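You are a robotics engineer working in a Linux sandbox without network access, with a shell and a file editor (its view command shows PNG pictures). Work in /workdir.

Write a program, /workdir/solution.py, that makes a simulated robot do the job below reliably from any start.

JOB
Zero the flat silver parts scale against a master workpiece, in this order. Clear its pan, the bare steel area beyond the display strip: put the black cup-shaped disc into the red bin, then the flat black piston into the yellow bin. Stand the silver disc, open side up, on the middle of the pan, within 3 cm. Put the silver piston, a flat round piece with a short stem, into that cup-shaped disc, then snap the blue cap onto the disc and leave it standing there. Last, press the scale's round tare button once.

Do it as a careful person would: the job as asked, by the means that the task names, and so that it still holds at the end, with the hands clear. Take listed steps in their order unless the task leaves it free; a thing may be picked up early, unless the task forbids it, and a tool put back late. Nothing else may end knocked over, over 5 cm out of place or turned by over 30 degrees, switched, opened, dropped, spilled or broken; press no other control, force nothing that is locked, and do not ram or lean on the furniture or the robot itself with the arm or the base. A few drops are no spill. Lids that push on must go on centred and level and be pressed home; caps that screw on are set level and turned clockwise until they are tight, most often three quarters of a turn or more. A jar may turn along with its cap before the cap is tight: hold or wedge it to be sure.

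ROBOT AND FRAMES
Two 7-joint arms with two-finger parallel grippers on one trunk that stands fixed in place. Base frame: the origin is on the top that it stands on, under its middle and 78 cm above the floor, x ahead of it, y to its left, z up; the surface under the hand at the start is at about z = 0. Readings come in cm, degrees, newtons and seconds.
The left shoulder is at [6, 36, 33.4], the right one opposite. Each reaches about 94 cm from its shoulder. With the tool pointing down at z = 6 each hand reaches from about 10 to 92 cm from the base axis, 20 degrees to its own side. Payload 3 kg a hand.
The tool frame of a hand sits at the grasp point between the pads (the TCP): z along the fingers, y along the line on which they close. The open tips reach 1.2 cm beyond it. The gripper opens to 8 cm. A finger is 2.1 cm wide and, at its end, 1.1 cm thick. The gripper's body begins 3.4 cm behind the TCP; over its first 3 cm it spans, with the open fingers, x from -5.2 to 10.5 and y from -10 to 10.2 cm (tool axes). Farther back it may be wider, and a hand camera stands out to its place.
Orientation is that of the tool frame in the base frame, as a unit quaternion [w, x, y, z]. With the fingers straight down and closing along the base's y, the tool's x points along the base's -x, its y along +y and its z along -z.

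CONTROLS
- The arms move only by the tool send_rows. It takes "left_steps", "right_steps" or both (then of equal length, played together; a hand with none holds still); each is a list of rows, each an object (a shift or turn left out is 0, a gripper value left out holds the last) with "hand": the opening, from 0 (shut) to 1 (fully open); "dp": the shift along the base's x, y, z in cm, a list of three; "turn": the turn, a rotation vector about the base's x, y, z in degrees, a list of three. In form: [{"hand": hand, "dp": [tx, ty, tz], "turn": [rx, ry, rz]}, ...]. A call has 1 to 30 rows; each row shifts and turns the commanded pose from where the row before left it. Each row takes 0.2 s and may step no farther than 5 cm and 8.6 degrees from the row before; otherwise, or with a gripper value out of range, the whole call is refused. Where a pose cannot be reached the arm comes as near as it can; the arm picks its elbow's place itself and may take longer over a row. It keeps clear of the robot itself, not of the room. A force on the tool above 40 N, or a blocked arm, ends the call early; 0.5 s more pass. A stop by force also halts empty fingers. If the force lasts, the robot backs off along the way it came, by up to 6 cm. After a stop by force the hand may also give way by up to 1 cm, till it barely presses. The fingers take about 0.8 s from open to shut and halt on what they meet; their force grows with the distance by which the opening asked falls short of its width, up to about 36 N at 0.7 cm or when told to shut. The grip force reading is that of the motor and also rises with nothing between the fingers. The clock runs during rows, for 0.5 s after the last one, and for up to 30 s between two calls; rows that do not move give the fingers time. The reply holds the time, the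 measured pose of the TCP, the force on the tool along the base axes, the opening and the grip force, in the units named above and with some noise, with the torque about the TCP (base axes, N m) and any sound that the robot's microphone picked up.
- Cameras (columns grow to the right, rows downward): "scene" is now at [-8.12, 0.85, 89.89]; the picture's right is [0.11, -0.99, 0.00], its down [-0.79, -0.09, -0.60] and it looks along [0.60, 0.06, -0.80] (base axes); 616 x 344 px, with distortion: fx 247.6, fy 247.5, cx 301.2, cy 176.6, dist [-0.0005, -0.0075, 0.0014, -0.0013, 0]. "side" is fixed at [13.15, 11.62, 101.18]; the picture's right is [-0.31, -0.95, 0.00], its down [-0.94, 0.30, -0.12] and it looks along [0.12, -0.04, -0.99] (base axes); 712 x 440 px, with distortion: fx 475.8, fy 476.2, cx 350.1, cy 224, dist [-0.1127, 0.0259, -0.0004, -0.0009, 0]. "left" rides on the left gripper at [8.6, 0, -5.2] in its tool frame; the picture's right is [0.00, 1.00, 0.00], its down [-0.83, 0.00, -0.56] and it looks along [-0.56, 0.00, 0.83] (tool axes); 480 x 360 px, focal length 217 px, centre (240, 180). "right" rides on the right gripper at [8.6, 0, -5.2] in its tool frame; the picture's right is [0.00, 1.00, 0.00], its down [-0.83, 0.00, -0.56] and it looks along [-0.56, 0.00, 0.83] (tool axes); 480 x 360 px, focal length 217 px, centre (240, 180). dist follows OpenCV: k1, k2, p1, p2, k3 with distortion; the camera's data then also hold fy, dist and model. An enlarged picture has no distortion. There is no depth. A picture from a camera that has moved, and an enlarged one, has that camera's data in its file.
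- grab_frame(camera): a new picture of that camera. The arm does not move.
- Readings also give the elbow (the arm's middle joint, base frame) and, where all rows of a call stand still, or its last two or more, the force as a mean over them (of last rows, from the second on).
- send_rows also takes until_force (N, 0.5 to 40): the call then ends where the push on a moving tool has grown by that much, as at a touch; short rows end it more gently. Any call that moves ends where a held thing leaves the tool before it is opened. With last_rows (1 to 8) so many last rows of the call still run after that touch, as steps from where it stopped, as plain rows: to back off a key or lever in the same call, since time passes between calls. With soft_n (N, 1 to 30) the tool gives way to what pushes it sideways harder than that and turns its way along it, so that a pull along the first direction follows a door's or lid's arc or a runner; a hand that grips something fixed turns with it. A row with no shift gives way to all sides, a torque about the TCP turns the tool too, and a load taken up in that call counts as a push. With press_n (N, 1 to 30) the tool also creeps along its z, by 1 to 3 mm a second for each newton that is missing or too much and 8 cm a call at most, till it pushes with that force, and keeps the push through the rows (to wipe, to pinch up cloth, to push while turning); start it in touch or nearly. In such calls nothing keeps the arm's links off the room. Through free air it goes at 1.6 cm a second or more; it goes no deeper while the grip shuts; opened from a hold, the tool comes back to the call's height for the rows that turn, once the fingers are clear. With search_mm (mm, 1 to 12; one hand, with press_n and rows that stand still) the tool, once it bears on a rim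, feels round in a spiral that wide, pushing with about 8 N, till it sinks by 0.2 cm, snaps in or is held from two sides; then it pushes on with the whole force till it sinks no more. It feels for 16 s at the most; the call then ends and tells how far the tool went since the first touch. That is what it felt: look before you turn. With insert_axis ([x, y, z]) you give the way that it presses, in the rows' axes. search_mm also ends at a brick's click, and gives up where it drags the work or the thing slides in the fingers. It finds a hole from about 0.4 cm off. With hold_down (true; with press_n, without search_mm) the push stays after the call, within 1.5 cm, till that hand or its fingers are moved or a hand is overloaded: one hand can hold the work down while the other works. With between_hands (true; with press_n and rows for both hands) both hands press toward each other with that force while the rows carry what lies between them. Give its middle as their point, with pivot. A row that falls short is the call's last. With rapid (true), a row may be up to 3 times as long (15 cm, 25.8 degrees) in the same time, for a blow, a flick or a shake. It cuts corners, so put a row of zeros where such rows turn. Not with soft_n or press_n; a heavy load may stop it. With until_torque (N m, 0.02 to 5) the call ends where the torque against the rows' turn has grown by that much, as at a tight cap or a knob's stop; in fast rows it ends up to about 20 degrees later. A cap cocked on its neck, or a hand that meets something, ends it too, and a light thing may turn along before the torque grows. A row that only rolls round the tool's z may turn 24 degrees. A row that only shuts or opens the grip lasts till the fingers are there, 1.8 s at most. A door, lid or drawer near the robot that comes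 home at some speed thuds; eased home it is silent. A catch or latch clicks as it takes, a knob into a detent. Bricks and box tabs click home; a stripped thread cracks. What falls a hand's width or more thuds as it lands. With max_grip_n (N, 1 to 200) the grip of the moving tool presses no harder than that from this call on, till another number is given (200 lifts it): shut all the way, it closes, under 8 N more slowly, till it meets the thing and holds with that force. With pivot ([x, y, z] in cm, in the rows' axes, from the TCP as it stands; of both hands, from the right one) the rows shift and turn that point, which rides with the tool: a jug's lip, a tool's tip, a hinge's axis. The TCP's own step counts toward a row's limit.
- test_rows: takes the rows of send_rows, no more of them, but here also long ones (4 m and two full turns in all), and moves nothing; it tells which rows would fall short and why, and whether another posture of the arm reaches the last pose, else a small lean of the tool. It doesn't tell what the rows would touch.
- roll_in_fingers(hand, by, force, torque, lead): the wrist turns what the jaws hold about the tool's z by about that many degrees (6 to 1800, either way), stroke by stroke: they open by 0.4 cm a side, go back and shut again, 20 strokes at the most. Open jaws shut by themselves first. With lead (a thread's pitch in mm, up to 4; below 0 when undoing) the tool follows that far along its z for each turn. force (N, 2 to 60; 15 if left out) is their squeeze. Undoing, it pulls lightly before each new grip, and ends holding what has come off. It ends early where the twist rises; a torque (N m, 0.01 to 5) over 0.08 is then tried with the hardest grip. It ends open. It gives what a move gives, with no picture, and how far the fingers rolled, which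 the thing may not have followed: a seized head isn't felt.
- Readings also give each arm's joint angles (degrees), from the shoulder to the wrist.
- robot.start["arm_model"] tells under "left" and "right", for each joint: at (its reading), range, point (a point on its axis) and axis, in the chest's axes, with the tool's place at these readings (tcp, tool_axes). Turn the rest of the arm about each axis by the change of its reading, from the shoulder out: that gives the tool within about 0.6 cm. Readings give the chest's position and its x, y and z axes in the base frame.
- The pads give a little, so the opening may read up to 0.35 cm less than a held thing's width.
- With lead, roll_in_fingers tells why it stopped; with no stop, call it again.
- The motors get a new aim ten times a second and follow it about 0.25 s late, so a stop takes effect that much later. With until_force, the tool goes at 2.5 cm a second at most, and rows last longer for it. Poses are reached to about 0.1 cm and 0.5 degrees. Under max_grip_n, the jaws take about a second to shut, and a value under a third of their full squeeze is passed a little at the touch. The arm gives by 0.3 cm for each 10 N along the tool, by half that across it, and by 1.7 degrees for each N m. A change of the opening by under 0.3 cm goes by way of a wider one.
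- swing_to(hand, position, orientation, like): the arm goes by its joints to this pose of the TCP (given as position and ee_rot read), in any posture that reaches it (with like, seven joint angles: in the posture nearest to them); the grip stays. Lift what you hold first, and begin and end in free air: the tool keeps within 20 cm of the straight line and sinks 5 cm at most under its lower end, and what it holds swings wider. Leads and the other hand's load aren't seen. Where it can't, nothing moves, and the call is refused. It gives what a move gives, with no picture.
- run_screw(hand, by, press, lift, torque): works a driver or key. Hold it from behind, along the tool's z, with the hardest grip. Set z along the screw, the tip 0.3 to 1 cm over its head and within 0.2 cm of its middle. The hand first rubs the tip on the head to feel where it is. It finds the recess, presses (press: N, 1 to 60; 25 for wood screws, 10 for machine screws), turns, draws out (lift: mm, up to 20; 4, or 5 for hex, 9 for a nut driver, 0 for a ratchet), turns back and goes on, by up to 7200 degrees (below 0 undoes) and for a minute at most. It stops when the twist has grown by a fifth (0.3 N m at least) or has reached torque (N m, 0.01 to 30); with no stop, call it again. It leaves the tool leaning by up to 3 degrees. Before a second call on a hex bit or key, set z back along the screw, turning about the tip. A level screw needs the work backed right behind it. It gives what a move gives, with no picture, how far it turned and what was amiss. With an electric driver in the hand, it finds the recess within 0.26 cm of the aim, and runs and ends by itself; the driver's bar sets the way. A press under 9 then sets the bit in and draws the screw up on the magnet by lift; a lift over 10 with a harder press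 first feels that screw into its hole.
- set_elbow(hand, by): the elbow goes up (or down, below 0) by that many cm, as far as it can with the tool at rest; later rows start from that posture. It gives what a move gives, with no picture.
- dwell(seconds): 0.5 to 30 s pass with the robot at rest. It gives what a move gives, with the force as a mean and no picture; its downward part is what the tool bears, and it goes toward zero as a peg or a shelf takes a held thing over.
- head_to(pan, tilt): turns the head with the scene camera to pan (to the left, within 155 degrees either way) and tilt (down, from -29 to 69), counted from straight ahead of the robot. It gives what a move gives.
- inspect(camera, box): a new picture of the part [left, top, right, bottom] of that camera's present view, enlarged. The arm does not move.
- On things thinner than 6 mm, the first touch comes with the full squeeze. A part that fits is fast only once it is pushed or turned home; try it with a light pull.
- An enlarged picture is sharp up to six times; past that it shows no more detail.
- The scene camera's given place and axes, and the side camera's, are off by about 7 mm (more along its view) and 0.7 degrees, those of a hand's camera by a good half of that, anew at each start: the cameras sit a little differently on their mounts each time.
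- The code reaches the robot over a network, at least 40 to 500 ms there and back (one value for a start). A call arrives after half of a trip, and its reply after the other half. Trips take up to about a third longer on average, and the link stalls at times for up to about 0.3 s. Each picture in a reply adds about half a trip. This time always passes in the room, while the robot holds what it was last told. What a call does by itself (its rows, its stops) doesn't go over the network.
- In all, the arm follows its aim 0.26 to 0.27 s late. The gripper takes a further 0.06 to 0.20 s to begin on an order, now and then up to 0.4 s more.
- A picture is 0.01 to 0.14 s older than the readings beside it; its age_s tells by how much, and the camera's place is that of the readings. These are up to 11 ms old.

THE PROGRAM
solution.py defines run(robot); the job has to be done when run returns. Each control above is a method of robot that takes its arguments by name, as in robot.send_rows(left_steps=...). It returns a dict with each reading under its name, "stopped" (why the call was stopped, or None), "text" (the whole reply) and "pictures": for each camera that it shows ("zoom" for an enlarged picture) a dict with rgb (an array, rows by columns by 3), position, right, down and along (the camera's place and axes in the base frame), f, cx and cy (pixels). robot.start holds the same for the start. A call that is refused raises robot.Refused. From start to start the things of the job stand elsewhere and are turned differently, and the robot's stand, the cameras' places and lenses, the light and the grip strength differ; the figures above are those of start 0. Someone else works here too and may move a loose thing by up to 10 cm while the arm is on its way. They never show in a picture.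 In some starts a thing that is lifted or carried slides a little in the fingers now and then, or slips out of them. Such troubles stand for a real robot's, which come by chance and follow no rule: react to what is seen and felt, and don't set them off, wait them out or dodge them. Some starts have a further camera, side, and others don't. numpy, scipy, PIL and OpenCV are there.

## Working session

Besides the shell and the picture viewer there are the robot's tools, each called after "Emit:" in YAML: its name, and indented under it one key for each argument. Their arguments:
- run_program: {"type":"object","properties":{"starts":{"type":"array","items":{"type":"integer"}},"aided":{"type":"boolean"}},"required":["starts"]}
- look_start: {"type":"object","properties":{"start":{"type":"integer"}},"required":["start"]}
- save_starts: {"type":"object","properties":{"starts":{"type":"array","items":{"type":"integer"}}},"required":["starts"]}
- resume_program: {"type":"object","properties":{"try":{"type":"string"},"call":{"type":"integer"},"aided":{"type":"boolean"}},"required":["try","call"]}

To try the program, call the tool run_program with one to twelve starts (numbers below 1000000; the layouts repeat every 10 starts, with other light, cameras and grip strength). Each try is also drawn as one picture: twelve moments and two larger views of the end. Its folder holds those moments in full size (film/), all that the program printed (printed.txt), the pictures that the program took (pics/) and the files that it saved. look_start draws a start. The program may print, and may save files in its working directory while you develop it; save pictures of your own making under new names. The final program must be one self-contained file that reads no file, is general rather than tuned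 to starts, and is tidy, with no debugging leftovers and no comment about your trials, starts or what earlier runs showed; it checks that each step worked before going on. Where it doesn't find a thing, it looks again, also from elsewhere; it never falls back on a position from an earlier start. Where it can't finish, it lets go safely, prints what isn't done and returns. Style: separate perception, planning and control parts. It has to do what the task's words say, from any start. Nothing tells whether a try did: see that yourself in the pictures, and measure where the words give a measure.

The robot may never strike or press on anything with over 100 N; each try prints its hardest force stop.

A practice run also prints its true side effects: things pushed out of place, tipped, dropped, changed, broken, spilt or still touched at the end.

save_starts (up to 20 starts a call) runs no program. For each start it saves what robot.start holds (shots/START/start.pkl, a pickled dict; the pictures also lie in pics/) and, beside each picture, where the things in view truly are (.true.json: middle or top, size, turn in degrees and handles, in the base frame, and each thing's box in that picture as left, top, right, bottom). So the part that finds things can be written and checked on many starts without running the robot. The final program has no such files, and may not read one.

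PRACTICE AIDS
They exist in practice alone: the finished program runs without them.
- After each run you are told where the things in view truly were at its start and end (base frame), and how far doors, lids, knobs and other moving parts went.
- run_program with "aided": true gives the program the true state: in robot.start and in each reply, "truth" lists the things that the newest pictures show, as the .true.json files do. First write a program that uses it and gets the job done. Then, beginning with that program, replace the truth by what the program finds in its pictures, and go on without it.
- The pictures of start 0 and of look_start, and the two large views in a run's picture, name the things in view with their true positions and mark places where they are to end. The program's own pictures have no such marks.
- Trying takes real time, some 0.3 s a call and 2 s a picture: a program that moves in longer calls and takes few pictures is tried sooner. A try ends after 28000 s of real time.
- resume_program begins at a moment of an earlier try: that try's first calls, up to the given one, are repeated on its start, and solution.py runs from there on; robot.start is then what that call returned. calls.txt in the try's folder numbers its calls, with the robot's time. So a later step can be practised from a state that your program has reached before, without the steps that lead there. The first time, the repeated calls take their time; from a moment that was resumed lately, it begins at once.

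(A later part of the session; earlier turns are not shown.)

```bash
cd /workdir && wc -l src/*.py && cat build.py && cat src/a_head.py
```

```text
  151 src/a_head.py
  467 src/b_see.py
  329 src/c_plan.py
  670 src/d_ctrl.py
   23 src/z_extra.py
 1640 total
import re,sys
s=''.join(open('/workdir/src/'+f).read() for f in ('a_head.py','b_see.py','c_plan.py','d_ctrl.py'))
if 'final' in sys.argv:
    s=re.sub(r'^ *LOG\(.*\n','',s,flags=re.M); s=re.sub(r'^.*# LOG\n\n?','',s,flags=re.M)
else:
    s+='''

def LOG(*a):
    with open("log.txt","a") as f: f.write(" ".join(str(x) for x in a).replace("np.float64","")+"\\n")
def DUMP(*a):
    import pickle
    with open("dump.pkl","ab") as f: pickle.dump(a,f)
'''
    if 'extra' in sys.argv: s+=open('/workdir/src/z_extra.py').read()
open('/workdir/solution.py','w').write(s)
"""Zero the parts scale against a master workpiece.

The file has four parts: the shapes of the things, perception (pictures in, places out),
planning (places in, hand poses out) and control (the arms and the steps of the job).
Lengths are in cm, angles in degrees, forces in newtons, places in the base frame.
"""
import itertools
from dataclasses import dataclass, replace

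import cv2
import numpy as np
from scipy.optimize import least_squares, minimize
from scipy.signal import correlate
from scipy.spatial.transform import Rotation

UP = np.array([0.0, 0.0, 1.0])


def turned(yaw):
    """The matrix of a turn about the vertical."""
    return Rotation.from_euler("z", yaw, degrees=True).as_matrix()


def flat_distance(a, b):
    return float(np.hypot(a[0] - b[0], a[1] - b[1]))


# ======================================================================================
# Shapes
# ======================================================================================

def circle(radius, centre=(0, 0)):
    angle = np.linspace(0, 2 * np.pi, 120, endpoint=False)
    return np.column_stack([np.cos(angle), np.sin(angle)]) * radius + centre


def oblong(half, corner=0.0, centre=(0, 0)):
    """Evenly spaced points round a rectangle with rounded corners."""
    arc = circle(corner + 1e-3)
    knots = arc + np.sign(np.roll(arc, -1, 0) + arc) * (np.array(half) - corner)
    knots = np.vstack([knots, knots[:1]])
    length = np.r_[0, np.cumsum(np.linalg.norm(np.diff(knots, axis=0), axis=1))]
    along = np.arange(0, length[-1], 0.05)
    return np.column_stack([np.interp(along, length, knots[:, k]) for k in (0, 1)]) + centre


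def box_points(lower, upper, spacing=1.2):
    ticks = [np.linspace(a, b, int(np.ceil((b - a) / spacing)) + 1) for a, b in zip(lower, upper)]
    points = np.array(list(itertools.product(*ticks)))
    return points[(np.isclose(points, lower) | np.isclose(points, upper)).any(1)]


def tube_points(radius, bottom, top):
    return np.array([(x, y, z) for x, y in circle(radius)[::6]
                     for z in np.linspace(bottom, top, int(np.ceil((top - bottom) / 1.2)) + 1)])


@dataclass(frozen=True)
class Shape:
    """A round thing, measured from the middle of its foot."""
    colour: str
    solids: tuple       # tubes: inner radius, outer radius, bottom, top
    edges: tuple        # circular edges that show from near by: radius, height
    marks: tuple        # circular edges that show from afar: radius, height, weight
    face: tuple         # a circle on its upper face: radius, height
    grip_height: float = 0.0
    grip_width: float = 0.0
    most_lean: float = 20.0     # of the fingers that take it
    least_score: float = 0.47   # of a fit that counts as a sighting

    @property
    def radius(self):
        return max(solid[1] for solid in self.solids)

    @property
    def height(self):
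        return max(solid[3] for solid in self.solids)

    def hull(self, foot, margin=0.0):
        """Points round the thing as it stands there."""
        return foot + tube_points(self.radius + margin, 0, self.height)


def cup_shape(colour, top, grip_height):
    return Shape(colour, ((0, 2.0, 0, 0.5), (1.5, 2.0, 0, top)),
                 ((1.935, top), (1.56, top), (1.995, top - 0.07), (1.5, top - 0.07), (0.4, 0.5)),
                 ((1.97, top, 0.55), (1.53, top, 0.45)), (1.75, top), grip_height, 4.0)


def piston_shape(colour):
    return Shape(colour, ((0, 1.43, 0, 0.6), (0, 1.48, 0.26, 0.34), (0, 0.4, 0, 1.55)),
                 ((1.365, 0.6), (1.425, 0.535), (1.425, 0.385), (1.47, 0.26), (1.42, 0.07), (0.335, 1.55), (0.4, 1.49)),
                 ((1.41, 0.55, 0.75), (0.38, 1.55, 0.25)), (0.95, 0.6), 1.97, 0.8, least_score=0.4)


SHAPES = {
    "black disc": cup_shape("black", 2.1, 1.9),
    "black piston": piston_shape("black"),
    "silver disc": cup_shape("silver", 2.5, 2.0),
    "silver piston": piston_shape("silver"),
    "blue cap": Shape("blue", ((0, 1.45, 0, 0.4), (0, 2.0, 0.4, 0.8)),
                      ((1.935, 0.8), (1.995, 0.735), (2.0, 0.48), (0.45, 0.8)),
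                      ((1.98, 0.75, 1.0),), (1.2, 0.8), 1.55, 4.0, most_lean=10.0),
    "tare button": Shape("black", ((0, 0.9, 0, 0.25),), ((0.9, 0.2), (0.9, 0.02)),
                         ((0.9, 0.15, 1.0),), (0.75, 0.25)),
}
# The silver disc with the silver piston down on its floor; the edges are the piston's.
SEATED_PISTON = Shape("silver", ((1.5, 2.0, 0, 2.5), (0, 1.43, 0, 1.1), (0, 0.4, 0, 2.05)),
                      ((1.365, 1.1), (1.425, 1.035), (0.335, 2.05), (0.4, 1.99)), (), (0.3, 2.05), least_score=0.4)
CAP_SEAT = 2.1      # the height of the cap's foot over the disc's when it is on

SCALE_HALF, SCALE_TOP, SCALE_CORNER = (8.35, 7.85), 1.8, 1.7
PAN_MIDDLE, TARE_BUTTON, DISPLAY = (1.8, 0.0), (-6.2, -5.2), (-6.15, 0.0)   # in the scale's frame
DISPLAY_HALF = (1.25, 3.0)
BIN_HALF, BIN_TOP, BIN_LOW_END, BIN_SLOPE_START, BIN_FLOOR = (7.5, 5.0), 5.0, 3.0, 2.3, 0.3
PALLET_HALF, PALLET_TOP, PALLET_HOLE, PALLET_HOLE_RADIUS = (5.75, 9.25), 15.2, (3.15, 6.35), 2.15

CAMERA_PLACE = np.array([8.6, 0.0, -5.2])       # of a hand's camera, in the tool frame
CAMERA_AXES = ((0, 1, 0), (-0.8275, 0, -0.5615), (-0.5615, 0, 0.8275))      # right, down, along
FINGER_TIP = 1.2


def finger_boxes(opening):
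    """Lower and upper corners of the boxes that hold the two fingers, in the tool frame."""
    boxes = []
    for side in (-1, 1):
        for thickness, back, front in ((1.25, -0.9, FINGER_TIP), (2.0, -2.0, -0.7), (2.8, -3.4, -1.8)):
            y = sorted((side * opening / 2, side * (opening / 2 + thickness)))
            boxes.append(((-1.05, y[0], back), (1.05, y[1], front)))
    return boxes


@dataclass(frozen=True)
class Place:
    """Where an oblong thing stands."""
    x: float
    y: float
    yaw: float

    def __repr__(self): return f"({self.x:.1f},{self.y:.1f},{self.yaw:.0f})"  # LOG

    def point(self, local, z=0.0):
        return np.array([self.x, self.y, 0.0]) + turned(self.yaw) @ [local[0], local[1], z]

    def local(self, points):
        return (np.asarray(points, float) - [self.x, self.y, 0.0]) @ turned(self.yaw)

    def covers(self, points, half, margin=0.0):
        return (np.abs(self.local(points)[..., :2]) <= np.add(half, margin)).all(-1)
```

```bash
cd /workdir && cat src/c_plan.py
```

```text
# ======================================================================================
# Planning
# ======================================================================================

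SHOULDERS = {"left": np.array([6.0, 36.0, 33.4]), "right": np.array([6.0, -36.0, 33.4])}
OUTWARD = {"left": 1, "right": -1}
HOVER = 7.0         # from this far back along the tool, the hand looks at its work
MOST_SLIDE = 1.6    # a part that slides farther down in the fingers falls out

# The conveyor and what stands by it, as boxes in the pallet's frame.
STATION = (((-5.75, -9.25, 14.5), (5.75, 9.25, 15.2)),      # pallet
           ((-4.8, -8, 10.8), (4.8, 8, 14.5)),              # its carrier
           ((-5.2, -8.4, 15.2), (5.2, 8.4, 17.4)),          # workpieces on it
           ((-4.5, -9, 0), (3, -2.5, 10.8)),                # leg
           ((-2.5, -9, 6), (60, 80, 11)),                   # beams
           ((-9.5, 22, 0), (-2, 30, 13.5)),                 # sensor bracket
           ((-21, 31, 0), (-8, 56, 7)),                     # control panel
           ((-12.7, 33, 0), (-8.3, 37.3, 8.7)))             # emergency stop
CAMERA_POLE = ((-12, -3.5, 0), (7.5, 3.5, 100))
ARM_BASE_RADIUS, ARM_BASE_TOP = 12.0, 42.0      # with the room that the robot keeps round itself

# The hand and the wrist without the fingers, as boxes in the tool frame.
HAND = (((-3.2, -10.2, -9.5), (3.2, 10.2, -3.4)),
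        ((-5.2, -3.2, -8.0), (-3.2, 3.2, -3.8)),
        ((7.2, -1.3, -7.8), (10.5, 1.3, -4.2)),
        ((3.2, -1.3, -9.5), (9.0, 1.3, -6.0)),
        ((2.0, -7.5, -13.5), (7.5, -2.0, -10.3)))
WRIST = ((4.5, -15.5, -9.5), (5.6, -20.0, -15.5))           # radius, back, front


@dataclass(frozen=True)
class Pose:
    """A pose of the tool: pointing down, leant toward its heading by `pitch`, turned by `yaw`."""
    point: np.ndarray
    yaw: float = 0.0
    pitch: float = 0.0

    @property
    def axes(self):
        (c, d), (s, t) = np.cos(np.radians([self.yaw, self.pitch])), np.sin(np.radians([self.yaw, self.pitch]))
        return np.array([[-c * d, -s, c * t], [-s * d, c, s * t], [-t, 0, -d]])

    def shifted(self, shift):
        return replace(self, point=self.point + shift)

    def backed(self, distance):
        return self.shifted(-distance * self.axes[:, 2])

    def raised_to(self, z):
        return self.backed(max(z - self.point[2], 0) / -self.axes[2, 2])


HAND_POINTS = np.vstack([box_points(*box) for box in HAND] + [tube_points(*tube) for tube in WRIST])


@dataclass(frozen=True)
class Load:
    """A part in the fingers: its foot and its axis in the tool frame."""
    name: str
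    foot: np.ndarray
    axis: np.ndarray

    def points(self):
        points = np.vstack([tube_points(*solid[1:]) for solid in SHAPES[self.name].solids])
        return self.foot + points @ frame_about(self.axis).T

    @property
    def upright_pitch(self):
        """The lean of the tool at which the part stands upright."""
        return float(np.degrees(np.arctan2(-self.axis[0], -self.axis[2])))

    def pose_for(self, foot, yaw, pitch):
        """The pose that brings the part's foot to this place."""
        return Pose(foot - Pose(foot, yaw, pitch).axes @ self.foot, yaw, pitch)


def planned_load(name, pitch):
    """How a standing part sits in fingers that take it with this lean."""
    lean = np.radians(abs(pitch))
    height = SHAPES[name].grip_height + max(1.05 * np.sin(lean) - FINGER_TIP * (1 - np.cos(lean)), 0)
    axis = UP @ Pose(UP, 0, pitch).axes
    return Load(name, -height * axis, axis)


def tool_points(opening, load=None):
    parts = [HAND_POINTS] + [box_points(*box) for box in finger_boxes(opening)]
    return np.vstack(parts + ([load.points()] if load else []))


class Obstacles:
    """Everything known but the named parts, as upright boxes and cylinders, widened for safety."""

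    def __init__(self, world, without=()):
        origin = Place(0, 0, 0)
        solids = [(origin, (-200, -200, -10), (200, 200, 0), 0), (origin, *CAMERA_POLE, 0.5)]
        solids += [(Place(x, y, 0), (0, 0, 0), (0, 0, ARM_BASE_TOP), ARM_BASE_RADIUS) for x, y, _ in SHOULDERS.values()]
        if world.pallet:
            solids += [(world.pallet, np.subtract(lower, 0.4 * UP), np.add(upper, 0.4 * UP), 0.5)
                       for lower, upper in STATION]
        if world.scale:
            solids.append((world.scale, (*np.negative(SCALE_HALF), 0), (*SCALE_HALF, SCALE_TOP), 0.3))
        x, y = BIN_HALF
        for place in world.bins.values():
            solids += [(place, (*lower, 0), (*upper, BIN_TOP), 0.5) for lower, upper in (
                ((-x, -y), (x, 0.3 - y)), ((-x, y - 0.3), (x, y)), ((-x, -y), (0.3 - x, y)), ((x - 0.3, -y), (x, y)))]
        solids += [(Place(foot[0], foot[1], 0), (0, 0, 0), (0, 0, foot[2] + SHAPES[name].height), SHAPES[name].radius + 0.2)
                   for name, foot in world.parts.items() if name not in without]
        middles = [np.add(lower, upper) / 2 for _, lower, upper, _ in solids]
        self.middle = np.array([solid[0].point(middle, middle[2]) for solid, middle in zip(solids, middles)])
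        self.axes = np.array([turned(solid[0].yaw) for solid in solids])
        self.half = np.array([np.subtract(upper, lower) / 2 for _, lower, upper, _ in solids])
        self.margin = np.array([solid[3] for solid in solids])
        self.unreached = world.unreached

    def bar(self, side, pose):
        """Whether the arm has already fallen short of much the same pose."""
        return any(side == arm and flat_distance(pose.point, other.point) < 4 and abs(pose.yaw - other.yaw) < 25
                   for arm, other in self.unreached)

    def distances(self, points, which=slice(None), height_weight=1.0):
        out = np.abs((points - self.middle[which, None]) @ self.axes[which]) - self.half[which, None]
        beside = (np.hypot(np.maximum(out[..., 0], 0), np.maximum(out[..., 1], 0))
                  + np.minimum(np.maximum(out[..., 0], out[..., 1]), 0) - self.margin[which, None])
        above = height_weight * out[..., 2]
        return np.hypot(np.maximum(beside, 0), np.maximum(above, 0)) + np.minimum(np.maximum(beside, above), 0)

    def gaps(self, pose, points, height_weight=1.0):
        """How far the tool's points stay from each obstacle. Heights are known best and may count for more."""
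        gaps = self.distances(pose.backed(8).point[None])[:, 0] - 14
        near = gaps < 2
        gaps[near] = self.distances(pose.point + points @ pose.axes.T, near, height_weight).min(1)
        return gaps


def bearing(side, point):
    return float(np.degrees(np.arctan2(*(point - SHOULDERS[side])[1::-1])))


def strain(side, pose):
    """What a pose costs the arm; infinite where it is beyond its reach or its wrist's travel."""
    along = pose.axes[:, 2]
    flange = pose.point - 20.7 * along - SHOULDERS[side]
    inward = along * (flange @ along) - flange
    span = np.linalg.norm(flange + 8.8 * inward / np.linalg.norm(inward))
    twist = OUTWARD[side] * (bearing(side, pose.point) - pose.yaw)
    if not (23 < span < 70.5 and -105 < twist < 170):
        return np.inf
    return 0.5 * max(28 - span, 0) + 0.5 * max(span - 65, 0) + (twist / 110) ** 2


def headings(side, point):
    return 10.0 * np.round(bearing(side, point) / 10) + np.arange(-170, 171, 10)


def best_stance(side, obstacles, points, options, approach=(0, 1.5, 3, 5, HOVER, 10, 13)):
    """Of the (cost, pose) options, the cheapest once reach and room along its approach are counted."""
    ranked = [(cost + max(strain(side, pose), strain(side, pose.backed(min(approach[-1], HOVER + 2)))), pose)
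              for cost, pose in options if not obstacles.bar(side, pose)]
    best = (np.inf, None)
    for cost, pose in sorted(ranked, key=lambda option: option[0]):
        if cost >= best[0]:
            break
        gaps = np.inf
        for distance in approach:
            gaps = np.minimum(gaps, obstacles.gaps(pose.backed(distance), points, 2.0))
            if gaps.min() < -0.02:
                break
        else:
            cost += 1.5 * np.sum(np.maximum(1.5 - gaps, 0) ** 2)
            best = min(best, (cost, pose), key=lambda option: option[0])
    return best


def open_width(name):
    return SHAPES[name].grip_width + 1.8


def bin_spots(place):
    """Places for a part's foot in a bin, each with its cost: off the middle or above the floor is worse."""
    return [(0.3 * abs(along) + 1.2 * drop, place.point((along, 0), BIN_FLOOR + drop))
            for along in (0, -2, 2, -3.5, 3.5) for drop in (0, 1, 2)]


def free_spots(world, near):
    """Level places on the table or the pan with nothing else near by, each with its cost."""
    points = Grid(near, 14, 2.0).points().reshape(-1, 3)
    points[:, 2] = world.floor(points)
    room = Obstacles(world).distances(points + 0.05 * UP, height_weight=100).min(0)
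    level = world.scale.covers(points, SCALE_HALF, -2.5) & (world.scale.local(points)[:, 0] > -2) | (points[:, 2] == 0)
    return [(0.3 * flat_distance(point, near), point) for point in points[(room > 2.6) & level]]


def plan_release(side, world, load, spots, yaw, tilt):
    """The pose in which the hand lets go of its load on one of the (cost, foot) spots,
    with about this yaw, and with the load tilted by no more than `tilt`."""
    options = [(cost + 0.01 * abs(heading - yaw) + 0.15 * abs(lean), load.pose_for(foot, heading, load.upright_pitch + lean))
               for cost, foot in spots for heading in headings(side, foot) for lean in np.arange(-tilt, tilt + 1, 10)]
    obstacles = Obstacles(world, [load.name, *world.parts_at(spots[0][1])])
    return best_stance(side, obstacles, tool_points(SHAPES[load.name].grip_width + 1.0), options)


def plan_grasp(world, name, spots, tilt, side_costs):
    """The arm and the grasp with which a part is best taken to one of the spots."""
    foot, points = world.parts[name], tool_points(open_width(name))
    obstacles = Obstacles(world, world.parts_at(foot))
    best = (np.inf, None, None)
    for side, pitch in itertools.product(sorted(side_costs, key=side_costs.get), (0, 5, -5, 10, -10, 15, -15, 20, -20)):
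        cost = side_costs[side] + 0.12 * abs(pitch)
        if cost < best[0] and abs(pitch) <= SHAPES[name].most_lean:
            load = planned_load(name, pitch)
            taking, grasp = best_stance(side, obstacles, points,
                                        [(cost, load.pose_for(foot, yaw, pitch)) for yaw in headings(side, foot)])
            if taking < best[0]:
                leaving, _ = plan_release(side, world, load, spots, grasp.yaw, tilt)
                best = min(best, (taking + leaving, side, grasp), key=lambda option: option[0])
    return best[1:]


def entry_way(load, mouth, yaw, depth, lean):
    """Poses that lead a load into the bore of a loose cup. A close fit is entered at a lean: its low
    edge dips in and draws the cup along, which centres it, and only then is it set upright and sunk."""
    radius, toward = SHAPES[load.name].radius, -np.sign(lean) * turned(yaw)[:, 0]

    def pose(ahead, below, angle):
        """With the low edge so far ahead of the mouth's middle, and so far below it."""
        cos, sin = np.cos(np.radians(angle)), abs(np.sin(np.radians(angle)))
        foot = mouth + (ahead - radius * cos) * toward + (radius * sin - below) * UP
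        return load.pose_for(foot, yaw, load.upright_pitch + angle)

    dip = 0.08 + 0.008 * abs(lean)
    inward = [pose(0.9, dip, lean), pose(1.75, dip, lean), pose(2.0, dip, 0)] if lean else []
    return [pose(0.9, -0.6, lean), *inward, pose(2.0, depth, 0)]


def plan_entry(side, world, load, mouth, yaw, depth, leans):
    """The way into the bore at the first of the leans for which there is room, or else straight down."""
    obstacles, points = Obstacles(world, world.parts_at(mouth)), tool_points(SHAPES[load.name].grip_width)
    for lean in sorted(leans, key=lambda lean: -abs(lean) + 0.05 * abs(load.upright_pitch + lean)):
        way = entry_way(load, mouth, yaw, depth, lean)
        if all(strain(side, pose) < 2 + strain(side, way[-1]) and obstacles.gaps(pose, points).min() > 0.2 for pose in way):
            return way
    return entry_way(load, mouth, yaw, depth, 0)


def plan_press(world, point, opening, side_costs):
    """The arm and the pose with which the shut fingertips, or one of the open ones, best rest on a point."""
    obstacles, points = Obstacles(world, world.parts_at(point)), tool_points(opening)
    aside = opening / 2 + 0.55 if opening else 0
    plans = [(*best_stance(side, obstacles, points,
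                           [(cost + 0.3 * abs(pitch), Pose(point + aside * turned(yaw)[:, 1], yaw, pitch).backed(FINGER_TIP))
                            for yaw in headings(side, point) for pitch in (0, -5, 5)]), side)
             for side, cost in side_costs.items()]
    _, pose, side = min(plans, key=lambda plan: plan[0])
    return side, pose


def plan_look(side, world, point, yaw, opening, distance=HOVER + 2):
    """A free pose from which the hand's camera sees a point from near by, with about this yaw."""
    options = [(0.03 * abs(heading - yaw) + 0.1 * abs(pitch) + 0.3 * more, Pose(point, heading, pitch).backed(distance + more))
               for heading in headings(side, point) for pitch in (0, -15, 15) for more in (0, 4, 8, 14)]
    return best_stance(side, Obstacles(world), tool_points(opening), options, approach=(0, 3, 6))[1]


def plan_camera_check(side, world, opening):
    """The part that stands most freely within the arm's reach, and poses that see it from several sides."""
    obstacles = Obstacles(world)

    def merit(name):
        foot = world.parts[name]
        covered = any(world.parts[other][2] > foot[2] for other in world.parts_at(foot))
        binned = any(place.covers(foot, BIN_HALF) for place in world.bins.values())
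        room = min(obstacles.distances(foot[None] + 14 * UP).min(), 11)
        return room + 3 * SHAPES[name].radius - 2 * strain(side, Pose(foot + 9 * UP, bearing(side, foot))) - 100 * (covered or binned)

    name = max(world.parts, key=merit)
    top = world.parts[name] + SHAPES[name].height * UP
    middle = bearing(side, top) - 20 * OUTWARD[side]
    poses = [plan_look(side, world, top + turned(middle + turn) @ [abs(aside), aside, 0], middle + turn, opening, distance)
             for turn, distance, aside in ((0, 17, 0), (-85, 10, 2), (-85, 5, 0), (0, 9, -3), (85, 10, -2), (85, 5, 0), (0, 5, 0))]
    return name, [pose for pose in poses if pose is not None]


def sweep(start, goal, pivot=None):
    """Poses from one to another, on a straight line or on an arc round a shoulder."""
    count = int(max(np.linalg.norm(goal.point - start.point) / 1.2, abs(goal.yaw - start.yaw) / 5,
                    abs(goal.pitch - start.pitch) / 4)) + 1
    ends = np.array([[*pose.point, pose.yaw, pose.pitch] for pose in (start, goal)])
    if pivot is not None:
        spokes = (ends[:, :2] - pivot[:2]) @ [1, 1j]
        ends[:, 0], ends[:, 1] = np.abs(spokes), np.angle(spokes)
    values = np.linspace(ends[0], ends[1], count + 1)[1:]
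    if pivot is not None:
        values[:, :2] = pivot[:2] + values[:, :1] * np.column_stack([np.cos(values[:, 1]), np.sin(values[:, 1])])
    return [Pose(value[:3], value[3], value[4]) for value in values]


def crossings(side, start, goal):
    """Ways from one pose to another: straight, round the shoulder, round either corner, and off to a side."""
    yield sweep(start, goal)
    yield sweep(start, goal, SHOULDERS[side])
    for first, second in ((start, goal), (goal, start)):
        corner = Pose(np.array([first.point[0], second.point[1], max(start.point[2], goal.point[2])]),
                      (start.yaw + goal.yaw) / 2, (start.pitch + goal.pitch) / 2)
        yield sweep(start, corner) + sweep(corner, goal)
    for aside in ((6, 0, 0), (-6, 0, 0), (0, 8, 0), (0, -8, 0), (14, 0, 0)):
        first, second = start.shifted(aside), goal.shifted(aside)
        yield sweep(start, first) + sweep(first, second) + sweep(second, goal)


def plan_route(side, world, opening, load, start, goal, lowest):
    """The lowest free way, no lower than `lowest`: up or back along the tool, across, and in again.
    On the way across, there is room for a load to slide down in the fingers."""
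    def free(poses, points, room):
        return all(obstacles.gaps(pose, points).min() > room for pose in poses)

    obstacles, tool = Obstacles(world), tool_points(opening, load)
    sagging = np.vstack([tool, load.points() - MOST_SLIDE * load.axis]) if load else tool
    tightest = min(obstacles.gaps(pose, tool).min() for pose in (start, goal))
    for height in lowest + np.array([0, 0.7, 1.5, 2.5, 3.5, 5, 7, 10, 13, 16, 20, 25]):
        for lift in (Pose.raised_to, lambda pose, z: pose.shifted(max(z - pose.point[2], 0) * UP)):
            leave, arrive = lift(start, height), lift(goal, height)
            out, into = sweep(start, leave), sweep(arrive, goal)
            if free((leave, arrive), sagging, 0.3) and free(out + into, tool, min(tightest - 0.1, 0.2)):
                for across in crossings(side, leave, arrive):
                    if all(strain(side, pose) < np.inf for pose in across[2:]) and free(across, sagging, 0.3):
                        return out + across + into
    return None
```

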